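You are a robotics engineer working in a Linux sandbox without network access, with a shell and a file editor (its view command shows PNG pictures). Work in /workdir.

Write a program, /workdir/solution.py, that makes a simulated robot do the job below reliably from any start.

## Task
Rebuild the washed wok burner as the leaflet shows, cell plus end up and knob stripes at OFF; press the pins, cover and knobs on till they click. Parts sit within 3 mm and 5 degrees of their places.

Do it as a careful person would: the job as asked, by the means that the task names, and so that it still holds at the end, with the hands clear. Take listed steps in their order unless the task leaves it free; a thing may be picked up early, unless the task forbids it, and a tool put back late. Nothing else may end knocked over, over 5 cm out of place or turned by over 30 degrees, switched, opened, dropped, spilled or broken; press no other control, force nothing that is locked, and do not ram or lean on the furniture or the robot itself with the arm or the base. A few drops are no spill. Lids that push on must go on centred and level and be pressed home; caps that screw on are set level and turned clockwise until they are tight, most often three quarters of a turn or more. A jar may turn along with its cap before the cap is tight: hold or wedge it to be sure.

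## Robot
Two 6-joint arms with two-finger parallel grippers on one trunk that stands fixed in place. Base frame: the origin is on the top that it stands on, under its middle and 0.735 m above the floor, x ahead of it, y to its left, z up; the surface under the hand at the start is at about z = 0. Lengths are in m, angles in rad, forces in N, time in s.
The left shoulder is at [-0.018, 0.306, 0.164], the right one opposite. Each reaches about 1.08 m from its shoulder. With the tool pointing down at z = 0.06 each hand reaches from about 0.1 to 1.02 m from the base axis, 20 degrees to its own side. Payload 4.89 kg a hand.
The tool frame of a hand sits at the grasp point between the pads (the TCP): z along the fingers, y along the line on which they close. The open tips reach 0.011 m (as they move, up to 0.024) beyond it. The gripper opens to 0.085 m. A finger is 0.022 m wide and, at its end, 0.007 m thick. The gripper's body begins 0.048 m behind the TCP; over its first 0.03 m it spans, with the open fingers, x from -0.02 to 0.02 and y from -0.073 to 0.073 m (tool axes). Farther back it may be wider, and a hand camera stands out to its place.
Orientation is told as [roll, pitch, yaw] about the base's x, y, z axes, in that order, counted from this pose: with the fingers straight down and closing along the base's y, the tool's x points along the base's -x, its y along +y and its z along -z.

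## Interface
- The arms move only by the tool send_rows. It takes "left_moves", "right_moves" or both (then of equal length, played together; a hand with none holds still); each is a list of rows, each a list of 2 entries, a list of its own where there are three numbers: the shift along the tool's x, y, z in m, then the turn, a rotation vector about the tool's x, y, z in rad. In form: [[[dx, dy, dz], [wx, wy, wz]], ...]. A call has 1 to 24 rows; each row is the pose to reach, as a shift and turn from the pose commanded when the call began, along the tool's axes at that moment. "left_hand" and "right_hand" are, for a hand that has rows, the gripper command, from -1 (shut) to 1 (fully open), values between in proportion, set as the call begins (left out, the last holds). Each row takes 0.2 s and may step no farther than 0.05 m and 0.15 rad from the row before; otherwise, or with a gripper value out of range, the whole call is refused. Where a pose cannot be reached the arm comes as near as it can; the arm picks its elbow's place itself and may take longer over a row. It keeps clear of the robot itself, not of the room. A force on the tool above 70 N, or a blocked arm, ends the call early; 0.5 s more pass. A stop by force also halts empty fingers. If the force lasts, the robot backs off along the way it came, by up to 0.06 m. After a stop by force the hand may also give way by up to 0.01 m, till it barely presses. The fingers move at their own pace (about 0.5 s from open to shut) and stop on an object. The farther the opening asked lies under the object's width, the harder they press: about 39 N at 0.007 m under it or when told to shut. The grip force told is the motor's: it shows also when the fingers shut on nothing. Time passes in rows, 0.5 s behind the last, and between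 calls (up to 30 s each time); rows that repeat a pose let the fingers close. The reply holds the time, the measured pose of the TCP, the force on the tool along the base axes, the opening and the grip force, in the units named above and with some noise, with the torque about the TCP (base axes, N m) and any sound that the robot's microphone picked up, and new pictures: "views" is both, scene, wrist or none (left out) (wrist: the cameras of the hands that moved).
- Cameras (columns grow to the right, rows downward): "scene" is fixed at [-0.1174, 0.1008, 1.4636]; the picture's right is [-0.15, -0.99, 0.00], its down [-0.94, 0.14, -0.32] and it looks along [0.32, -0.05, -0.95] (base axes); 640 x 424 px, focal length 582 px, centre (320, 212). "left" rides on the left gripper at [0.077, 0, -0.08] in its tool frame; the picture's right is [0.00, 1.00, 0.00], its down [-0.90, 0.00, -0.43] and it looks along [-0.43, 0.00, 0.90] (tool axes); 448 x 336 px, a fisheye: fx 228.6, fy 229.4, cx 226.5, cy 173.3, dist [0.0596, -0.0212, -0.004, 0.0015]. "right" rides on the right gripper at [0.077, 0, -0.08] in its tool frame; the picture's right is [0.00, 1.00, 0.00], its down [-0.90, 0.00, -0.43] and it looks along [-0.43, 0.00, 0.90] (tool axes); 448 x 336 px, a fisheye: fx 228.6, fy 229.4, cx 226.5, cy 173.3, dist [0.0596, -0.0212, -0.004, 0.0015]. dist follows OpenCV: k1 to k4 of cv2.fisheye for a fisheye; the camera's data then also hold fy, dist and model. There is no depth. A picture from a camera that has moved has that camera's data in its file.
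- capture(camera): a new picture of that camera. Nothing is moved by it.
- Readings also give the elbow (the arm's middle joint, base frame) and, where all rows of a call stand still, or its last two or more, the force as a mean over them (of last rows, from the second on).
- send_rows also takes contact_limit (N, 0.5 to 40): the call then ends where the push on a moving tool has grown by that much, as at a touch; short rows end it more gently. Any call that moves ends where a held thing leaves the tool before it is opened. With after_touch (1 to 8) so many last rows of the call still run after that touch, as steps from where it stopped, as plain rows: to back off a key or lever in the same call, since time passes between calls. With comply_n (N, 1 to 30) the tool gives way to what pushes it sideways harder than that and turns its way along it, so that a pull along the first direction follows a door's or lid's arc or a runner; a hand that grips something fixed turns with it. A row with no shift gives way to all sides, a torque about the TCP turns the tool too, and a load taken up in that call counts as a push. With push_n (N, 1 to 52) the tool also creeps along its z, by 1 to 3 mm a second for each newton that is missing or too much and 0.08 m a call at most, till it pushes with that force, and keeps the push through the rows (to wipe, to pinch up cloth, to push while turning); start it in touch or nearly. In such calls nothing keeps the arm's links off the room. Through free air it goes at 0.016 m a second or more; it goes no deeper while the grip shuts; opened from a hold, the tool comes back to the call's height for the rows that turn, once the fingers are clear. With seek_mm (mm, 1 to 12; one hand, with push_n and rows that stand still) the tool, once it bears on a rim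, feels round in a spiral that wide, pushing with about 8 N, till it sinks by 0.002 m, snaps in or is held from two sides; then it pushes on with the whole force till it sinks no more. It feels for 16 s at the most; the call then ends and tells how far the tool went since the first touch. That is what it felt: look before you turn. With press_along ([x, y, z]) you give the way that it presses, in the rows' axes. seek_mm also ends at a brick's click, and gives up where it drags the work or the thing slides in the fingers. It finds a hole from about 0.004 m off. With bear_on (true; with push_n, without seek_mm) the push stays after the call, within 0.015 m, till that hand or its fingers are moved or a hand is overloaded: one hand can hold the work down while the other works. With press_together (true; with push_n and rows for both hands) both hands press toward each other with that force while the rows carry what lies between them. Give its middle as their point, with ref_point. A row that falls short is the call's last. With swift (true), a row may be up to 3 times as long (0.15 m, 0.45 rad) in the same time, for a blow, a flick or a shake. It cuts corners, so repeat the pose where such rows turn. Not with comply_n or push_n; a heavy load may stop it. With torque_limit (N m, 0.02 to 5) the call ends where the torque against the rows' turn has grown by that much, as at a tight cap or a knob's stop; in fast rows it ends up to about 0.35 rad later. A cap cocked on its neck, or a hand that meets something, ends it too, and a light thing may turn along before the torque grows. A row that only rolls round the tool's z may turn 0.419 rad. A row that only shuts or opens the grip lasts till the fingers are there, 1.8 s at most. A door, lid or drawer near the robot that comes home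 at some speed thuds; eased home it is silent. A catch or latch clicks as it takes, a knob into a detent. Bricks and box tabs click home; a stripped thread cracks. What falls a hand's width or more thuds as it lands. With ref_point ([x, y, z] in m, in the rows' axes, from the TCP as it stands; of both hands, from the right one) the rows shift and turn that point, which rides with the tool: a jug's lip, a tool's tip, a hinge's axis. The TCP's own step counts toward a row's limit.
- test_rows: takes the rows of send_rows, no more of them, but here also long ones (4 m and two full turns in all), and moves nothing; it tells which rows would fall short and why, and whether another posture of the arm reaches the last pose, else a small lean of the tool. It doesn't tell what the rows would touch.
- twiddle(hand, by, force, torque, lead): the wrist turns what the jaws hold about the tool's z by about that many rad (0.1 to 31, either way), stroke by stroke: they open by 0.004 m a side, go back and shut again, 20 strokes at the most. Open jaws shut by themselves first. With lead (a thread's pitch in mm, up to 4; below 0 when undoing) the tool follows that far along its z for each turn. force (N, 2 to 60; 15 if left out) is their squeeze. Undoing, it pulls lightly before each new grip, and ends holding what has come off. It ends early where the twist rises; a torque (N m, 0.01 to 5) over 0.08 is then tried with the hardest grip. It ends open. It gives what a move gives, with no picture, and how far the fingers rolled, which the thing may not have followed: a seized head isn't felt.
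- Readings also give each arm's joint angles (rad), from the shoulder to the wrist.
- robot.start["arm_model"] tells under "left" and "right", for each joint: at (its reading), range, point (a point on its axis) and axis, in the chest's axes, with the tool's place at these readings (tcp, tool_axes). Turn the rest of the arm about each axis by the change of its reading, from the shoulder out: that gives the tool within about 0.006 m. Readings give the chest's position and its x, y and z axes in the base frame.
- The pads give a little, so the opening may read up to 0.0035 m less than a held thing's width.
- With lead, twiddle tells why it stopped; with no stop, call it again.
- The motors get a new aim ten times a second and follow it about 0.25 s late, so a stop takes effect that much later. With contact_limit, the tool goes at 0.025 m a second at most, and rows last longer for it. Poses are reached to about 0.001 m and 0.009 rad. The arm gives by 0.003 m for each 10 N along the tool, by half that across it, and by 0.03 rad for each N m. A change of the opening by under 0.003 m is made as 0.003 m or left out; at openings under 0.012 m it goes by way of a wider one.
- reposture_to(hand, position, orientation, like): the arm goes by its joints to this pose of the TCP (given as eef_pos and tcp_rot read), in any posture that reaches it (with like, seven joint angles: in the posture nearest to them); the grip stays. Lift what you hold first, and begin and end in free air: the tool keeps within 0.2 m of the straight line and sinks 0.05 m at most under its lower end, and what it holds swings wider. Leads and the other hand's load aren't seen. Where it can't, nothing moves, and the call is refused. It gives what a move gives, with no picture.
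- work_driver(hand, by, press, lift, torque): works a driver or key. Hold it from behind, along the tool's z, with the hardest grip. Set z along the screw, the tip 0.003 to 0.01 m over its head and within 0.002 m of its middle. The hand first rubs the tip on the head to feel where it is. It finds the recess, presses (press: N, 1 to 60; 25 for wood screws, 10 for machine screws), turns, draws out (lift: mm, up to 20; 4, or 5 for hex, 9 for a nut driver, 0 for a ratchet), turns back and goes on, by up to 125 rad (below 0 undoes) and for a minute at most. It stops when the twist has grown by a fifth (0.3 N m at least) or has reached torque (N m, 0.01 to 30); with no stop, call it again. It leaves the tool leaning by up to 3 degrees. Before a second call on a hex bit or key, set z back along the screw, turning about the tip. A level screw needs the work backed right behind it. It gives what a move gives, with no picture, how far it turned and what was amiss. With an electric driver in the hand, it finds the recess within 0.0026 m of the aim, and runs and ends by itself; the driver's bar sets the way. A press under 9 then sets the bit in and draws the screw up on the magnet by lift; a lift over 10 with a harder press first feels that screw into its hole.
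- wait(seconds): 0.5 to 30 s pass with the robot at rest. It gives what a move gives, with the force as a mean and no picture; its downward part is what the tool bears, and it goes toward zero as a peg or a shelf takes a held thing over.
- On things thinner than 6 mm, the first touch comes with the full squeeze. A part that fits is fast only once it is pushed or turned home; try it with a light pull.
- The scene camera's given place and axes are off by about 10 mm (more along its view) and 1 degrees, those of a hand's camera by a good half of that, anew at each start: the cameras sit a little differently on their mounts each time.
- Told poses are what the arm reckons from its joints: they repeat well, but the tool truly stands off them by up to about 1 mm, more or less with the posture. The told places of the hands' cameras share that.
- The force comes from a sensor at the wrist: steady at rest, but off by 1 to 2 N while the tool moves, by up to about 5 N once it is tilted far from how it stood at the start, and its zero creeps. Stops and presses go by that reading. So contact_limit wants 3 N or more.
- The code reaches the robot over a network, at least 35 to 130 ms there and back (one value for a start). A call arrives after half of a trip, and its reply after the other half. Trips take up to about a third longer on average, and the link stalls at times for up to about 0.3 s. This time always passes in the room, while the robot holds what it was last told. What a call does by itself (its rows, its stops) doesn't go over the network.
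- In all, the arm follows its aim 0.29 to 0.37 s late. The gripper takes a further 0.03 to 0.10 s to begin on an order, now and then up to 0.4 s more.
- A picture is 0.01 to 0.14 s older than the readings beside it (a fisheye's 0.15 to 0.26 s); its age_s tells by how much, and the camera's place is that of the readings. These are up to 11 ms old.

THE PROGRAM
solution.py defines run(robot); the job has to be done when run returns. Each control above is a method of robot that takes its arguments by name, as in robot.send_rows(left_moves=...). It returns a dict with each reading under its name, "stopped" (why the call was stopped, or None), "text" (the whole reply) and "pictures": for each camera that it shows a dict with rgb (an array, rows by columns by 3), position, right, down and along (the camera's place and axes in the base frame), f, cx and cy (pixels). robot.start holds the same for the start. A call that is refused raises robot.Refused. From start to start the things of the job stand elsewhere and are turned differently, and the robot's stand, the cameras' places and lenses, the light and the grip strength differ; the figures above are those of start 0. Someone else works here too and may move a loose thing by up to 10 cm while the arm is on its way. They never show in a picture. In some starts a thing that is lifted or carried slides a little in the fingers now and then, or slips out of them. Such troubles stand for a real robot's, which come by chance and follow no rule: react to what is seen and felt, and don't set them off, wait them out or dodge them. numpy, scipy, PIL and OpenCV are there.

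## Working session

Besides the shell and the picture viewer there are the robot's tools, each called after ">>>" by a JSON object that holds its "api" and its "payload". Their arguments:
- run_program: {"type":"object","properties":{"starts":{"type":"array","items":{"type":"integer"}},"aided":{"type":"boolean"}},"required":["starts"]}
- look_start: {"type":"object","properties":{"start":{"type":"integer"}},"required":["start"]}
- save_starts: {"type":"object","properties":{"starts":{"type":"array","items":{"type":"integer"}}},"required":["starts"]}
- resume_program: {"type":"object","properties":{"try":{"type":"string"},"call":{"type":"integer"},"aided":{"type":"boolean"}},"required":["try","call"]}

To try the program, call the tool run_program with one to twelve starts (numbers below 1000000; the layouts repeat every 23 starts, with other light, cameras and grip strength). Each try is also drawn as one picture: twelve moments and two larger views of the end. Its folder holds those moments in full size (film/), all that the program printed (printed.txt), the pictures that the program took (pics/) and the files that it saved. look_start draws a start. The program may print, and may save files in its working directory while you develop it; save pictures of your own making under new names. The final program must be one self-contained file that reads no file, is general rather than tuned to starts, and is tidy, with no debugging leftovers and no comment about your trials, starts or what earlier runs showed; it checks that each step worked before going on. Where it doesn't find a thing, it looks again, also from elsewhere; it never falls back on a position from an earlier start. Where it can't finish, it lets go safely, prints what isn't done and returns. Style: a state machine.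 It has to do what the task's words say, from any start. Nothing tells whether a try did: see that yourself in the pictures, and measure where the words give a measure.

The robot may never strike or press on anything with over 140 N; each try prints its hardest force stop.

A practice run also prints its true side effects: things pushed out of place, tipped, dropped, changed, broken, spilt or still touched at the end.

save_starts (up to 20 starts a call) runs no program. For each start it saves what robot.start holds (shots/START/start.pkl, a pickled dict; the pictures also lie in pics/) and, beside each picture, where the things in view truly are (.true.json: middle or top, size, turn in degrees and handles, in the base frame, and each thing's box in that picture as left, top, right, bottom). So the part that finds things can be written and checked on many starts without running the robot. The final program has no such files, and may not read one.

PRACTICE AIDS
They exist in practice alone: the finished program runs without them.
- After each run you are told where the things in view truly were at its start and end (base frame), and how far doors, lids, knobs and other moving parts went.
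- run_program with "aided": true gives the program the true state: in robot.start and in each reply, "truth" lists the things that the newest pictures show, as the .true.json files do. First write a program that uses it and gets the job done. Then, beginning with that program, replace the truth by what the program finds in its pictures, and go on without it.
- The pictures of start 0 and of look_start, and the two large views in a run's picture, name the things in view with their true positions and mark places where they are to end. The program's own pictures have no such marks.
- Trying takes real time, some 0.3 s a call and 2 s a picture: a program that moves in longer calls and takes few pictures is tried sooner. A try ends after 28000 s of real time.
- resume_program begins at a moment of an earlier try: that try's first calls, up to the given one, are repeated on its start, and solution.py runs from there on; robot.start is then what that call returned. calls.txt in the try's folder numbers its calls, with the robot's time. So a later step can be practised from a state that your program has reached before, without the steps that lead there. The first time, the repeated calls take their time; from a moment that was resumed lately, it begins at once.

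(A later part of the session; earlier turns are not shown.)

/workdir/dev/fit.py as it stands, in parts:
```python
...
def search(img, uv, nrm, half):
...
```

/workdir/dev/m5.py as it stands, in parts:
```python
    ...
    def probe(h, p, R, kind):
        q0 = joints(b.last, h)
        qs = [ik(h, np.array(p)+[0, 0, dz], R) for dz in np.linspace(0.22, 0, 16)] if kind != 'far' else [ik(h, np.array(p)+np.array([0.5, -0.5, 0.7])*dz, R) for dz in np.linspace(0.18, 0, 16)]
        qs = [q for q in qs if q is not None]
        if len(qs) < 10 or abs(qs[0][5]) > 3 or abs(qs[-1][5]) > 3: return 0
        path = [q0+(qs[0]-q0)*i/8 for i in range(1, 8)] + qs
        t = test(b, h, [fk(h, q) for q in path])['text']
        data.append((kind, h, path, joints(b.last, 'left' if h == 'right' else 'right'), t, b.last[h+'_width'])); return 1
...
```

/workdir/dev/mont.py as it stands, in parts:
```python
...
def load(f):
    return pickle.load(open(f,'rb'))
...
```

```bash
cd /workdir; cat dev/geo.py dev/fit.py dev/case_fit.py dev/m5.py dev/mont.py
```

```text
import numpy as np, cv2, pickle
def project(pic, P):
    P = np.asarray(P, float); d = P - pic['position']
    x = d@pic['right']; y = d@pic['down']; z = d@pic['along']
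    if pic.get('model') == 'fisheye':
        r = np.hypot(x, y)+1e-12; t = np.arctan2(r, z); k = pic['dist']; t2 = t*t
        s = t*(1+t2*(k[0]+t2*(k[1]+t2*(k[2]+t2*k[3]))))/r
        return np.stack([pic['cx']+pic['f']*s*x, pic['cy']+pic['fy']*s*y], -1)
    z = np.where(z>1e-3, z, 1e-3)
    return np.stack([pic['cx']+pic['f']*x/z, pic['cy']+pic['f']*y/z], -1)
def ortho(pic, x0, x1, y0, y1, z, res):
    xs = np.arange(x1, x0, -res); ys = np.arange(y1, y0, -res)
    X, Y = np.meshgrid(xs, ys, indexing='ij')
    uv = project(pic, np.stack([X, Y, np.full_like(X, z)], -1)).astype(np.float32)
    return cv2.remap(np.ascontiguousarray(pic['rgb'][:,:,::-1]), uv[...,0], uv[...,1], cv2.INTER_CUBIC)
def grid(im, x1, y1, res, step=0.1):
    h, w = im.shape[:2]
    for x in np.arange(np.floor(x1/step)*step, x1-h*res, -step):
        v = int(round((x1-x)/res)); cv2.line(im,(0,v),(w,v),(0,255,255),1); cv2.putText(im,f'{x:.2f}',(2,v-2),0,0.4,(0,255,255),1)
    for y in np.arange(np.floor(y1/step)*step, y1-w*res, -step):
        u = int(round((y1-y)/res)); cv2.line(im,(u,0),(u,h),(0,255,255),1); cv2.putText(im,f'{y:.2f}',(u+2,12),0,0.4,(0,255,255),1)
    return im
def plane(pic, o, eu, ev, u0, u1, v0, v1, res, step=0.01, gam=0.7):
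    us = np.arange(u0, u1, res); vs = np.arange(v1, v0, -res); U, V = np.meshgrid(us, vs)
    P = np.array(o)+U[...,None]*np.array(eu)+V[...,None]*np.array(ev)
    uv = project(pic, P).astype(np.float32)
    im = cv2.remap(np.ascontiguousarray(pic['rgb'][:,:,::-1]), uv[...,0], uv[...,1], cv2.INTER_CUBIC)
    im = (255*(im/255.)**gam).astype(np.uint8); ov = im.copy()
    for k in range(int(np.ceil(u0/step)), int(u1/step)+1):
        x = int(round((k*step-u0)/res)); cv2.line(ov,(x,0),(x,im.shape[0]),(0,255,255),1); cv2.putText(im,f'{k*step*1000:.0f}',(x+1,10),0,0.35,(0,0,255),1); cv2.putText(ov,f'{k*step*1000:.0f}',(x+1,10),0,0.35,(0,0,255),1)
    for k in range(int(np.ceil(v0/step)), int(v1/step)+1):
        y = int(round((v1-k*step)/res)); cv2.line(ov,(0,y),(im.shape[1],y),(0,255,255),1); cv2.putText(im,f'{k*step*1000:.0f}',(0,y-1),0,0.35,(0,0,255),1); cv2.putText(ov,f'{k*step*1000:.0f}',(0,y-1),0,0.35,(0,0,255),1)
    return cv2.addWeighted(im,0.65,ov,0.35,0)
import numpy as np, cv2, pickle
from scipy.spatial.transform import Rotation as Rot
from scipy.optimize import least_squares
from scipy.ndimage import map_coordinates
from geo import *
def corrected(pic, c):
    A = np.stack([pic['right'], pic['down'], pic['along']], 1)
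    U,_,Vt=np.linalg.svd(A); A=U@Vt
    B = A @ Rot.from_rotvec(c[3:6]).as_matrix()
    q = dict(pic); q['position'] = pic['position'] + A @ c[:3]
    q['right'], q['down'], q['along'] = B.T
    if len(c) > 6:
        q['f'] = pic['f']*(1+c[6]); q['fy'] = pic['fy']*(1+c[6])
    return q
def circle(cx, cy, z, r, n=60, a0=0, a1=2*np.pi):
    a = np.linspace(a0, a1, n, endpoint=False)
    return np.stack([cx+r*np.cos(a), cy+r*np.sin(a), np.full(n, z)], 1), np.stack([-np.sin(a), np.cos(a), 0*a], 1)
def line(p, q, n=10):
    p, q = np.array(p, float), np.array(q, float); t = ((np.arange(n)+.5)/n)[:, None]
    return p+(q-p)*t, np.tile((q-p)/np.linalg.norm(q-p), (n, 1))
def search(img, uv, nrm, half):
    t = np.arange(-half-1, half+1.01, 0.5)
    P = uv[:, None]+nrm[:, None]*t[None, :, None]
    V = cv2.remap(img, P[..., 0].astype(np.float32), P[..., 1].astype(np.float32), cv2.INTER_LINEAR)
    G = np.linalg.norm(V[:, 2:]-V[:, :-2], axis=2); tt = t[1:-1]
    k = np.clip(np.argmax(G*np.exp(-(tt/(half*1.5))**2), 1), 1, len(tt)-2); i = np.arange(len(uv))
    a, b, c = G[i, k-1], G[i, k], G[i, k+1]
    ok = (b >= a) & (b >= c)
    d = np.where(ok, 0.5*(a-c)/np.minimum(a-2*b+c, -1e-6), 0)
    return tt[k]+0.5*d, np.where(ok, b, 0)
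def finger_mask(pics):
    m = np.max([p['rgb'].max(2) for p in pics], 0) < 95
    m = cv2.morphologyEx(m.astype(np.uint8), cv2.MORPH_CLOSE, np.ones((9, 9)))
    return cv2.dilate(m, np.ones((9, 9))) > 0
def fit(pics, model, prm, free, halves=(6,4,3,2,2,1.5), cal=None, mask=None, fitcal=True, thr=8, nf=6):
    prm = dict(prm); cal = np.zeros(nf) if cal is None else np.array(cal)
    imgs = [cv2.GaussianBlur(p['rgb'].astype(np.float32), (0, 0), 0.6) for p in pics]
    for half in halves:
        obs = []
        for p, im in zip(pics, imgs):
            q = corrected(p, cal); P, T, vis = model(prm, q['position'])
            uv = project(q, P); d = project(q, P+1e-4*T)-uv; d /= np.linalg.norm(d, axis=1)[:, None]+1e-12
            n = np.stack([d[:, 1], -d[:, 0]], 1)
            ok = vis & (uv[:, 0] > 6) & (uv[:, 0] < 441) & (uv[:, 1] > 6) & (uv[:, 1] < 329) & (np.hypot(uv[:,0]-226,uv[:,1]-173)<250)
            if mask is not None:
                ok &= ~mask[np.clip(uv[:, 1].astype(int), 0, 335), np.clip(uv[:, 0].astype(int), 0, 447)]
            s, g = search(im, uv, n, half); ok &= g > thr
            obs.append((ok, (uv+n*s[:, None])[ok], n[ok], q['position']))
        def res(x):
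            pr = dict(prm); pr.update(zip(free, x)); c = x[len(free):] if fitcal else cal; out = []
            for p, (ok, t, n, eye) in zip(pics, obs):
                P = model(pr, eye)[0][ok]
                out.append(((project(corrected(p, c), P)-t)*n).sum(1))
            return np.concatenate(out)
        x0 = np.r_[[prm[k] for k in free], cal if fitcal else []]
        r = least_squares(res, x0, loss='cauchy', f_scale=max(0.3, half/4), x_scale=1e-3, max_nfev=8)
        prm.update(zip(free, r.x))
        if fitcal: cal = r.x[len(free):]
        print('half', half, 'n', len(r.fun), 'med', np.median(np.abs(r.fun)).round(3))
    return prm, cal
def overlay(pic, P, sc=3, col=(0,255,0)):
    im = cv2.resize(np.ascontiguousarray(pic['rgb'][:, :, ::-1]), None, fx=sc, fy=sc, interpolation=cv2.INTER_CUBIC)
    im = (255*(im/255.)**0.7).astype(np.uint8)
    for u, v in (project(pic, P)+0.5)*sc-0.5:
        if abs(u)<1e4 and abs(v)<1e4: cv2.circle(im, (int(round(u)), int(round(v))), 1, col, -1)
    return cv2.rotate(im, cv2.ROTATE_180)
def shots(run, ns):
    import glob
    return [pickle.load(open(glob.glob(f'/workdir/runs/{run}/shot_{n:03d}*.pkl')[0], 'rb'))['pic'] for n in ns]
from fit import *
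def model(m, eye):
    c, s = np.cos(m['a']), np.sin(m['a']); R = np.array([[c,-s,0],[s,c,0],[0,0,1]]); o = np.array([m['x'], m['y'], 0])
    e = R.T@(eye-o); out = []
    def add(PT, vis=None):
        P, T = PT; out.append((P, T, np.ones(len(P), bool) if vis is None else vis))
    def facing(PT, cx, cy, sign, margin=0.0):
        P = PT[0]; n = P[:, :2]-[cx, cy]; n /= np.linalg.norm(n, axis=1)[:, None]
        return sign*((e[:2]-P[:, :2])*n).sum(1) > margin
    def clear(PT):
        P = PT[0]; t = ((m['zr']-P[:,2])/(e[2]-P[:,2]))[:,None]; Q = P+(e-P)*t
        r0 = np.hypot(P[:,0],P[:,1]); r1 = np.hypot(Q[:,0],Q[:,1])
        return ((r0<0.11)&(r1<0.105))|((r0>0.11)&(r1>0.125))|(P[:,2]>m['zr']-0.002)
    add(circle(0,0,m['zr'],m['ro'],120)); add(circle(0,0,m['zr'],m['ri'],120))
    C = circle(0,0,m['zd'],m['ri'],120); add(C, facing(C,0,0,-1,0.03))
    C = circle(0,0,m['zd'],m['ro'],120); add(C, facing(C,0,0,1,0.02))
    for k in range(5):
        a = k*2*np.pi/5+m['sa']; u = np.array([np.cos(a), np.sin(a), 0]); v = np.array([-u[1], u[0], 0])
        for sg in (-1, 1):
            add(line(u*(m['ri']+.001)+v*sg*m['sw']/2+[0,0,m['zr']], u*(m['ro']-.001)+v*sg*m['sw']/2+[0,0,m['zr']], 5))
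            add(line(u*m['ri']+v*sg*m['sw']/2+[0,0,m['zr']-.001], u*m['ri']+v*sg*m['sw']/2+[0,0,m['zr']-.008], 3), np.full(3, (u*m['ri']-e)@u > 0.05))
    def cyl(x, y, z0, z1, r, n=20, foot=True):
        C = circle(x,y,z1,r,n); add(C, clear(C))
        if foot: C = circle(x,y,z0,r,n); add(C, facing(C,x,y,1,0.02)&clear(C))
    cyl(0,0,m['zd'],m['zp'],m['rp'],30)
    for k in ('l','r'):
        cyl(m['sx'+k], m['sy'+k], m['zd'], m['zs'], m['rs']); cyl(m['sx'+k], m['sy'+k], 0, m['zs'], m['rh'], 12, False)
    for k in ('1','2'):
        cyl(m['kx'+k], m['ky'+k], m['zd'], m['zb'], m['rb'], 30); cyl(m['kx'+k], m['ky'+k], 0, m['zk'], m['rk'], 14, False)
    cyl(m['cx'], m['cy'], m['zd'], m['zc'], m['rc'], 40); cyl(m['cx'], m['cy'], 0, m['zc'], m['rci'], 40, False)
    cs = [(m['xb'],m['w']),(m['xb'],-m['w']),(m['xf'],-m['w']),(m['xf'],m['w'])]
    for i in range(4):
        L = line([*cs[i], m['zd']], [*cs[(i+1)%4], m['zd']], 30); add(L, clear(L))
    P, T, vis = [np.concatenate(x) for x in zip(*out)]
    return P@R.T+o, T@R.T, vis
prm = dict(x=0.338,y=0.159,a=-0.052,zr=0.098,zd=0.07,ri=0.107,ro=0.119,sa=0,sw=0.007,zp=0.098,rp=0.011,sxl=-0.016,syl=0.06,sxr=-0.016,syr=-0.06,zs=0.08,rs=0.0075,rh=0.003,
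  kx1=-0.155,ky1=0,kx2=-0.155,ky2=-0.078,zb=0.078,rb=0.011,zk=0.098,rk=0.004,cx=-0.155,cy=0.095,zc=0.074,rc=0.021,rci=0.018,xb=0.125,xf=-0.195,w=0.135)
if __name__=='__main__':
    pics = shots('006_start1', range(1,26)); mask = finger_mask(shots('006_start1', range(1,40)))
    prm, cal = fit(pics[:9], model, prm, ['x','y','a','zr','zd','ri','ro'], halves=(10,8,6,4,3,2), mask=mask)
    print(cal.round(4), {k: round(v,4) for k,v in prm.items()})
    pickle.dump((prm,cal), open('/workdir/dev/c1.pkl','wb'))
    ims=[]
    for n in (2,8,10,12):
        q = corrected(pics[n], cal); P,T,vis = model(prm, q['position']); ims.append(overlay(q, P[vis], 2))
    cv2.imwrite('/workdir/pics/a.png', np.vstack([np.hstack(ims[:2]), np.hstack(ims[2:])]))
def run(robot):
    b = Bot(robot); rng = np.random.default_rng(1); data = []
    def goq(h, q):
        q0 = joints(b.last, h); n = int(np.abs(q-q0).max()/0.3)+1
        for i in range(1, n+1): b.go(h, *fk(h, q0+(q-q0)*i/n), hold=0)
    def probe(h, p, R, kind):
        q0 = joints(b.last, h)
        qs = [ik(h, np.array(p)+[0, 0, dz], R) for dz in np.linspace(0.22, 0, 16)] if kind != 'far' else [ik(h, np.array(p)+np.array([0.5, -0.5, 0.7])*dz, R) for dz in np.linspace(0.18, 0, 16)]
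        qs = [q for q in qs if q is not None]
        if len(qs) < 10 or abs(qs[0][5]) > 3 or abs(qs[-1][5]) > 3: return 0
        path = [q0+(qs[0]-q0)*i/8 for i in range(1, 8)] + qs
        t = test(b, h, [fk(h, q) for q in path])['text']
        data.append((kind, h, path, joints(b.last, 'left' if h == 'right' else 'right'), t, b.last[h+'_width'])); return 1
    def lean(yaw, a, d): return Rot.from_rotvec([a*math.cos(d), a*math.sin(d), 0]).as_matrix() @ down(yaw)
    b.go('right', [0.45, -0.3, 0.35], down(0)); b.go('left', [0.45, 0.25, 0.35], down(0))
    for g in (1, -0.3):
        b.go('left', [0.45, 0.25, 0.35], down(0), grip=g, hold=4); n = 0
        while n < 130:
            d = rng.uniform(0.12, 0.26); a = rng.uniform(-1.3, 0.9)
            p = [0.06+d*math.cos(a), 0.42+d*math.sin(a), rng.uniform(0.02, 0.06)]
            n += probe('left', p, lean(rng.uniform(-3, 3), rng.choice([0, 0.25, 0.45, 0.7]), a+1.57+rng.uniform(-1, 1)), 'self')
    n = 0
    while n < 80:
        d = rng.uniform(0.06, 0.17); a = rng.uniform(-1.2, 1.2)
        n += probe('left', [d*math.cos(a), d*math.sin(a), rng.uniform(0.02, 0.06)], lean(rng.uniform(-3, 3), rng.choice([0, 0.25]), rng.uniform(-3, 3)), 'trunk')
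    for q in ([0.2, -0.2, 1.6, 1.4, 1.57, 0], [-0.7, -0.5, 1.4, 0.9, 1.57, 0], [-1.5, -0.3, 0.8, 0.5, 1.57, 0]):
        goq('left', np.array(q)); n = 0
        b.go('right', [0.42, -0.1, 0.3], down(0))
        while n < 60:
            d = rng.uniform(0.1, 0.28); a = rng.uniform(-1.3, 0.3)
            p = [0.06+d*math.cos(a), 0.42+d*math.sin(a), rng.uniform(0.02, 0.06)]
            n += probe('right', p, lean(rng.uniform(-1, 3), rng.choice([0, 0.25]), rng.uniform(-3, 3)), 'far')
    pickle.dump(data, open('probe.pkl', 'wb'))
import sys, pickle, cv2, numpy as np, glob
def load(f):
    return pickle.load(open(f,'rb'))
if __name__=='__main__':
    d, out, cols, sc = sys.argv[1], sys.argv[2], int(sys.argv[3]), float(sys.argv[4])
    ims=[]
    for n in sys.argv[5:]:
        f=glob.glob(f'{d}/**/shot_{int(n):03d}*.pkl',recursive=True)[0]
        im=load(f)['pic']['rgb'][:,:,::-1]
        im=cv2.resize(cv2.rotate(im,cv2.ROTATE_180),None,fx=sc,fy=sc,interpolation=cv2.INTER_CUBIC)
        cv2.putText(im,n,(5,20),0,0.7,(0,255,255),2)
        ims.append(im)
    while len(ims)%cols: ims.append(np.zeros_like(ims[0]))
    cv2.imwrite(out,np.vstack([np.hstack(ims[i:i+cols]) for i in range(0,len(ims),cols)]))
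```

View /workdir/start0/pics/000_scene.png

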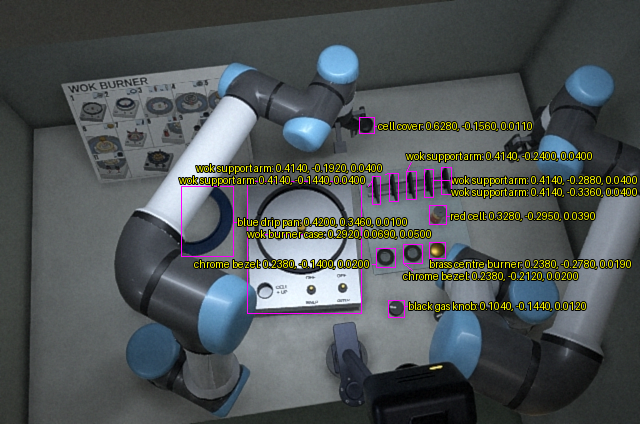

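```bash
cd /workdir; ls runs/004_start0 runs/006_start1 | head -100; mkdir -p pics; python3 dev/mont.py runs/004_start0 pics/a.png 3 1.3 14 15 16 17 18 19 20 21 22; python3 dev/mont.py runs/004_start0 pics/b.png 2 2 23 24 25 26
```

```text
runs/004_start0:
calls.txt
film
film.png
pics
printed.txt
shot_001.pkl
shot_002.pkl
shot_003.pkl
shot_004.pkl
shot_005.pkl
shot_006.pkl
shot_007.pkl
shot_008.pkl
shot_009.pkl
shot_010.pkl
shot_011.pkl
shot_012.pkl
shot_013.pkl
shot_014.pkl
shot_015.pkl
shot_016.pkl
shot_017.pkl
shot_018.pkl
shot_019.pkl
shot_020.pkl
shot_021.pkl
shot_022.pkl
shot_023.pkl
shot_024.pkl
shot_025.pkl
shot_026.pkl
solution.py

runs/006_start1:
calls.txt
film
film.png
pics
printed.txt
shot_001.pkl
shot_002.pkl
shot_003.pkl
shot_004.pkl
shot_005.pkl
shot_006.pkl
shot_007.pkl
shot_008.pkl
shot_009.pkl
shot_010.pkl
shot_011.pkl
shot_012.pkl
shot_013.pkl
shot_014.pkl
shot_015.pkl
shot_016.pkl
shot_017.pkl
shot_018.pkl
shot_019.pkl
shot_020.pkl
shot_021.pkl
shot_022.pkl
shot_023.pkl
shot_024.pkl
shot_025.pkl
shot_026.pkl
shot_027.pkl
shot_028.pkl
shot_029.pkl
shot_030.pkl
shot_031.pkl
shot_032.pkl
shot_033.pkl
shot_034.pkl
shot_035.pkl
shot_036.pkl
shot_037.pkl
shot_038.pkl
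shot_039.pkl
shot_040.pkl
shot_041.pkl
shot_042.pkl
shot_043.pkl
solution.py
```

View /workdir/pics/a.png

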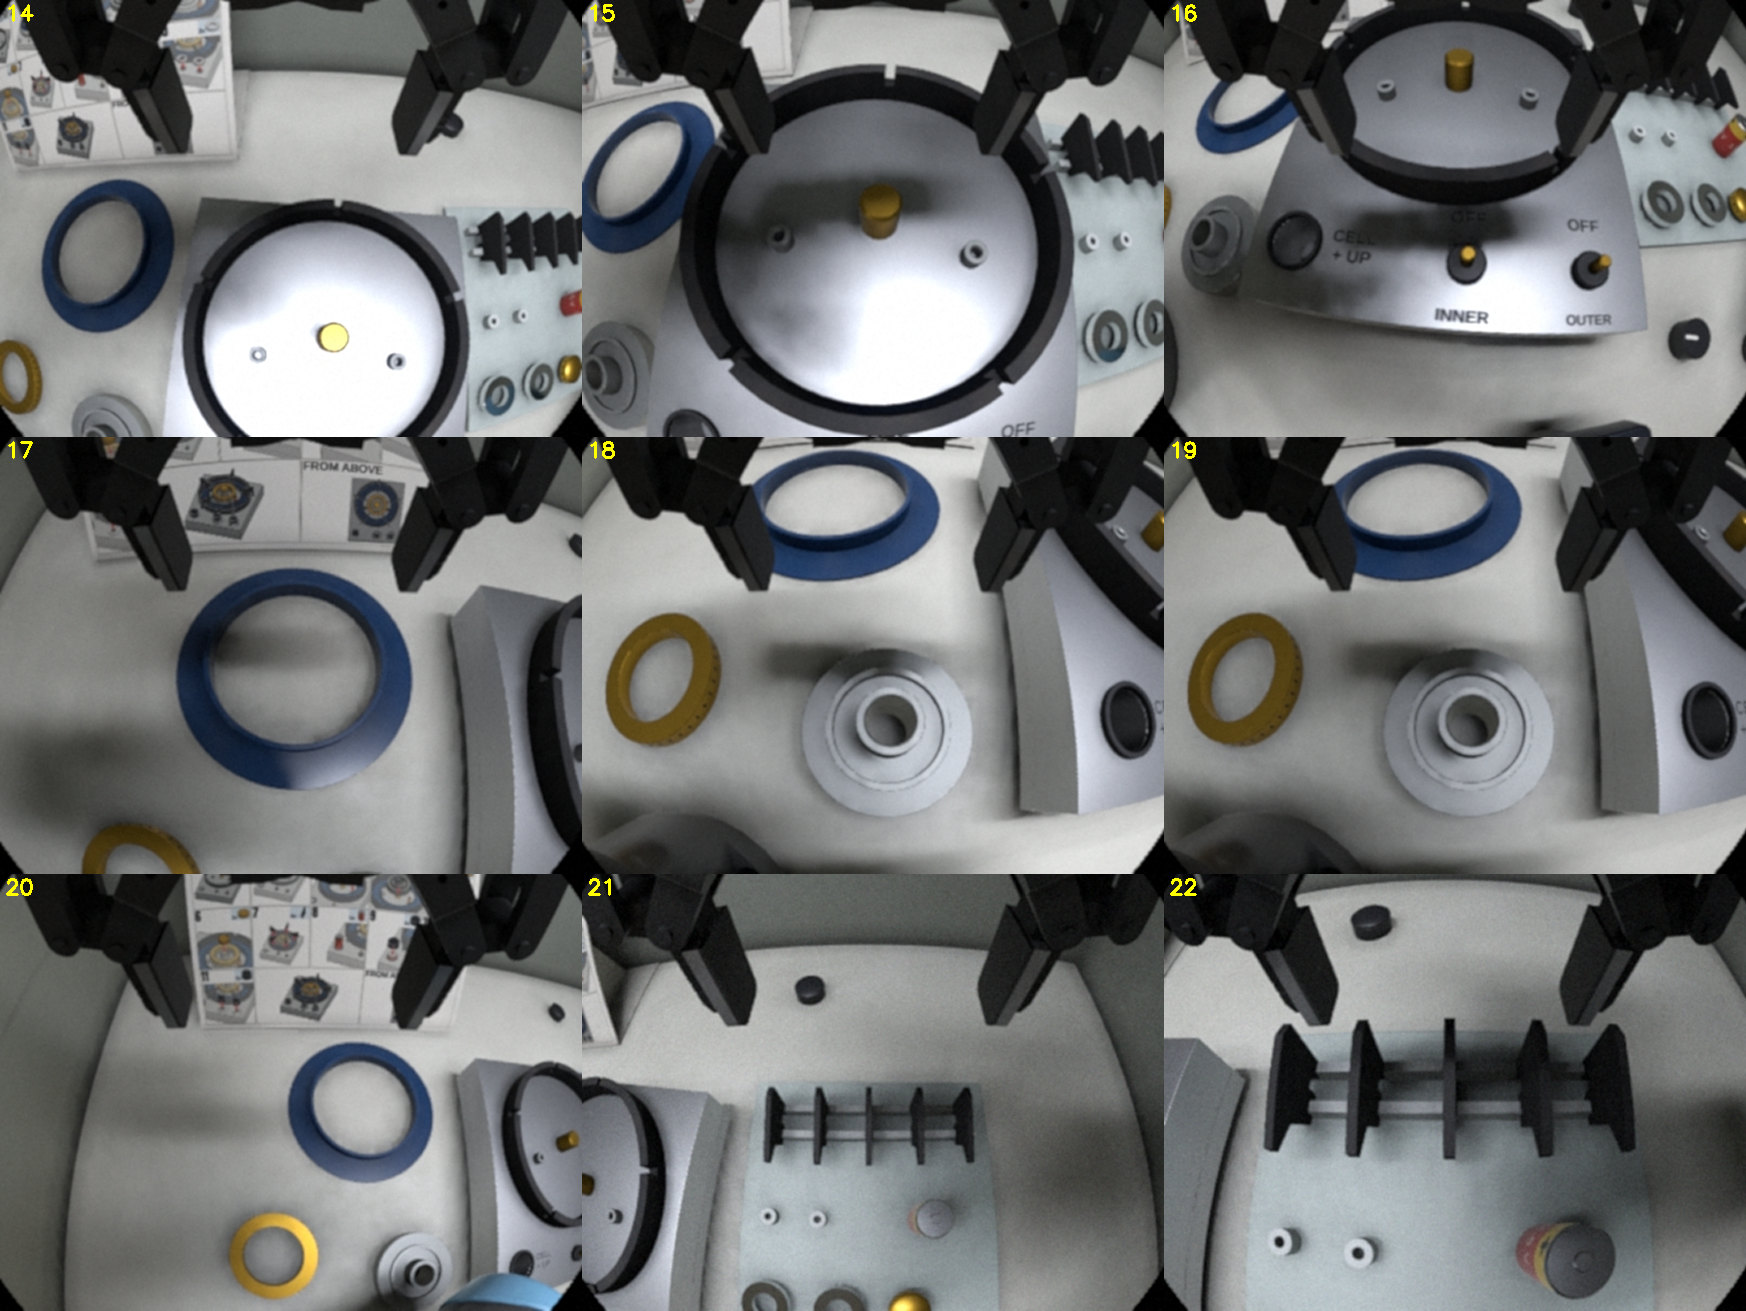

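View /workdir/pics/b.png

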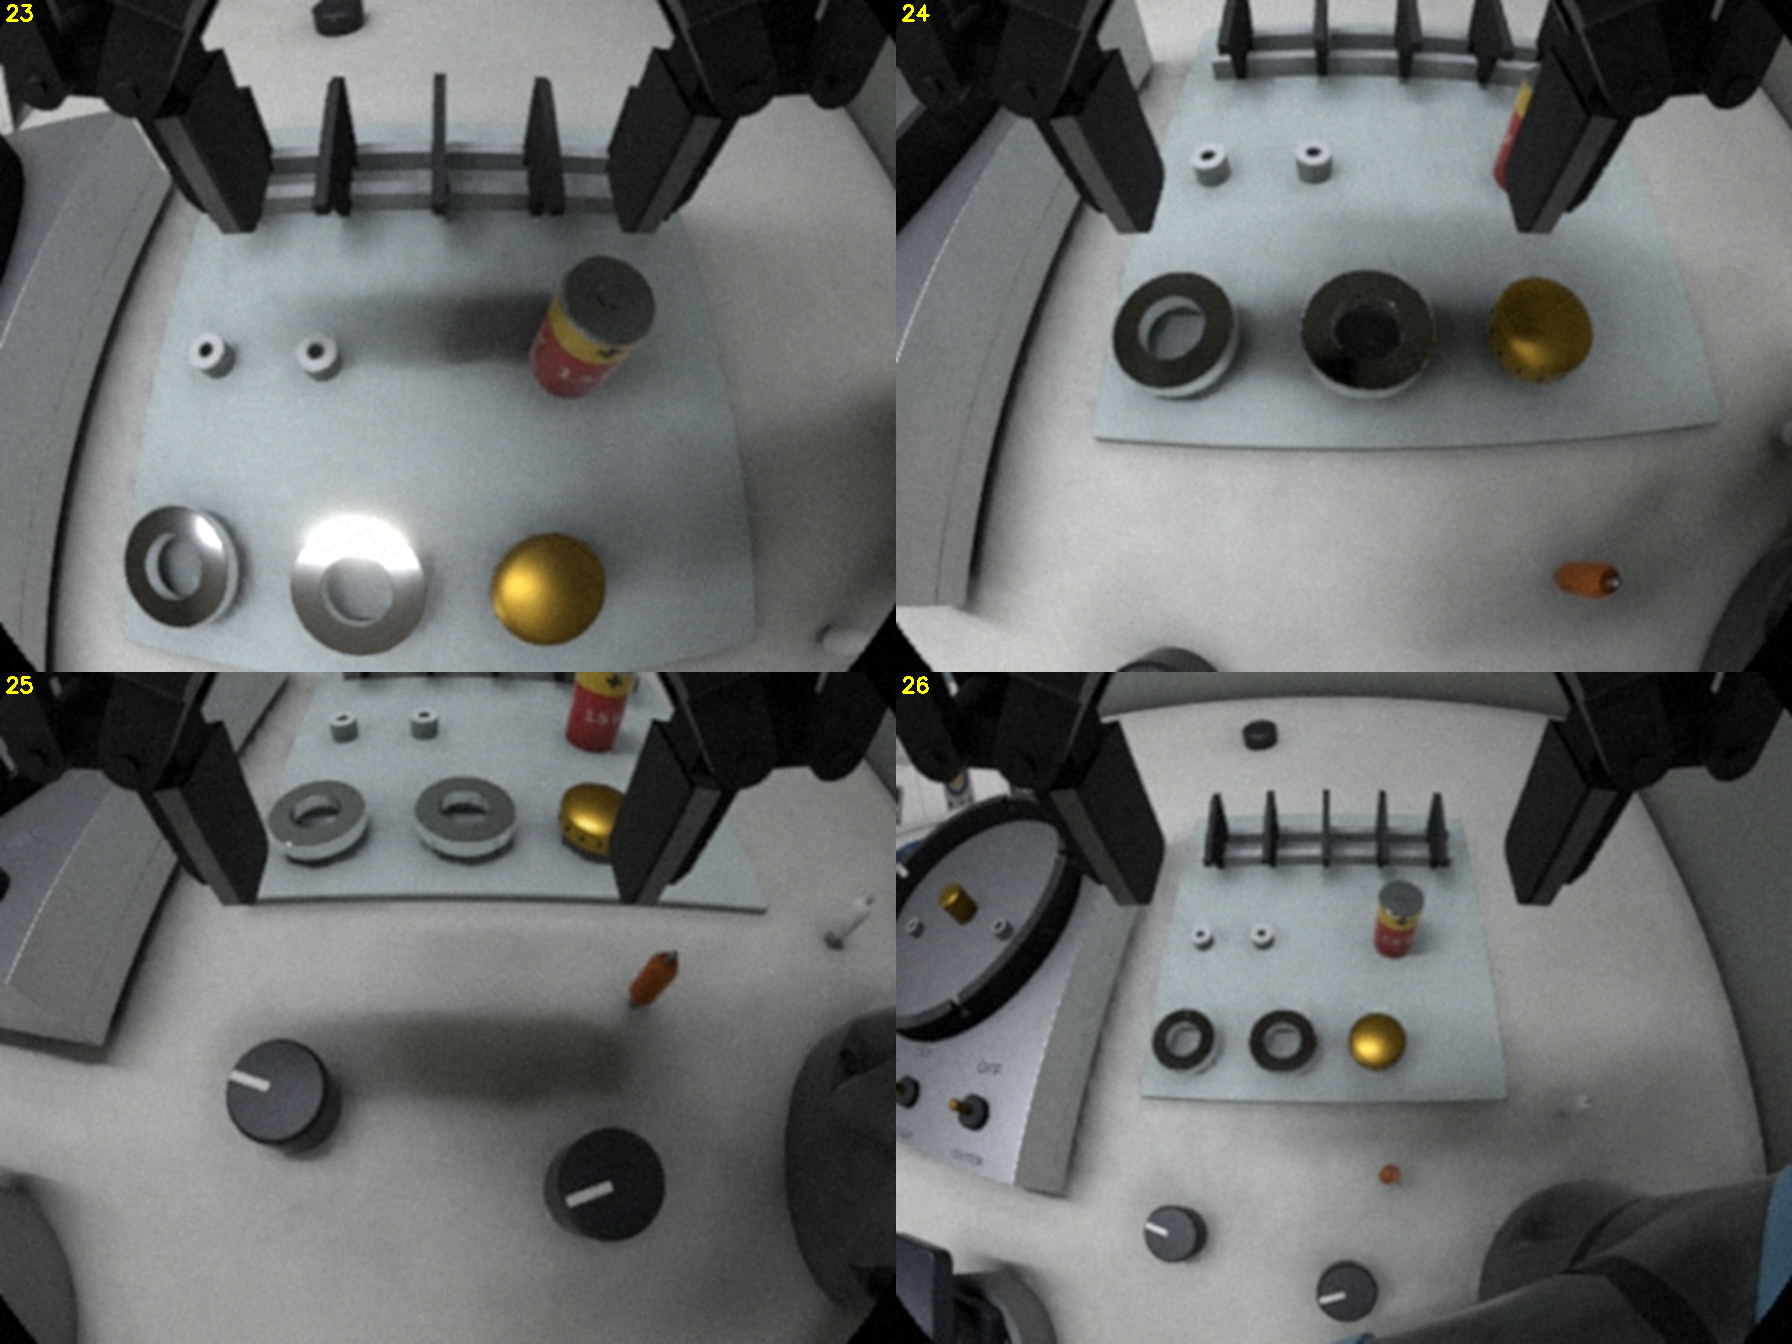

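```bash
cd /workdir; python3 dev/mont.py runs/006_start1 pics/a.png 4 1.0 32 33 34 35 36 37 38 39 40 41 42 43; python3 dev/mont.py runs/004_start0 pics/b.png 3 1.4 1 2 3 4 5 6 7 8 9; python3 - <<'E'
import pickle, re, collections
d = pickle.load(open('runs/008_start1/probe.pkl','rb'))
print(len(d))
c = collections.Counter()
for kind,h,path,qo,t,w in d:
    m = re.search(r'\(row (\d+): ([^;)]*)', t)
    c[kind, round(w,2), re.sub(r'[\d.]+','#',m.group(2)) if m else t[:40]] += 1
for k,v in sorted(c.items()): print(k,v)
for x in d[:6]: print(x[4])
E
```

```text
520
('far', 0.09, 'every row is in reach') 30
('far', 0.09, 'the arm would meet the other arm') 147
('far', 0.09, "the arm would meet the robot's body") 3
('self', 0.03, 'every row is in reach') 77
('self', 0.03, 'joint # at its end (# is at the shoulder') 6
('self', 0.03, "the arm would meet the robot's body") 47
('self', 0.09, 'every row is in reach') 76
('self', 0.09, 'joint # at its end (# is at the shoulder') 6
('self', 0.09, "the arm would meet the robot's body") 48
('trunk', 0.03, 'every row is in reach') 56
('trunk', 0.03, 'joint # at its end (# is at the shoulder') 13
('trunk', 0.03, 'the arm would meet the other arm') 2
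('trunk', 0.03, "the arm would meet the robot's body") 9
left hand would fall short: row 13, 14, 15, 16, 17, 18, 19, 20, 21, 22, 23 (row 13: the arm would meet the robot's body; short by 0.016 m and 0.0 rad; no clear posture reaches the last pose from here; it does with the tool turned by [-0.244, 0.122, 0.0] rad about the base axes)
left hand would fall short: row 15, 16, 17, 18, 19, 20, 21, 22, 23 (row 15: the arm would meet the robot's body; short by 0.016 m and 0.0 rad; no clear posture reaches the last pose from here; it does with the tool turned by [0.105, 0.244, 0.0] rad about the base axes)
left hand would fall short: row 23 (row 23: the arm would meet the robot's body; short by 0.007 m and 0.0 rad; no clear posture reaches the last pose from here; it does with the tool turned by [-0.017, -0.262, -0.052] rad about the base axes)
every row is in reach
left hand would fall short: row 7, 8, 9, 10, 11, 12, 13, 14, 15, 16, 17, 18, 19, 20, 21, 22, 23 (row 7: joint 6 at its end (1 is at the shoulder); short by 0.011 m and 1.222 rad; another posture of the arm reaches the last pose)
left hand would fall short: row 19, 20, 21, 22, 23 (row 19: the arm would meet the robot's body; short by 0.006 m and 0.0 rad; no clear posture reaches the last pose from here; it does with the tool turned by [-0.122, 0.209, 0.087] rad about the base axes)
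```

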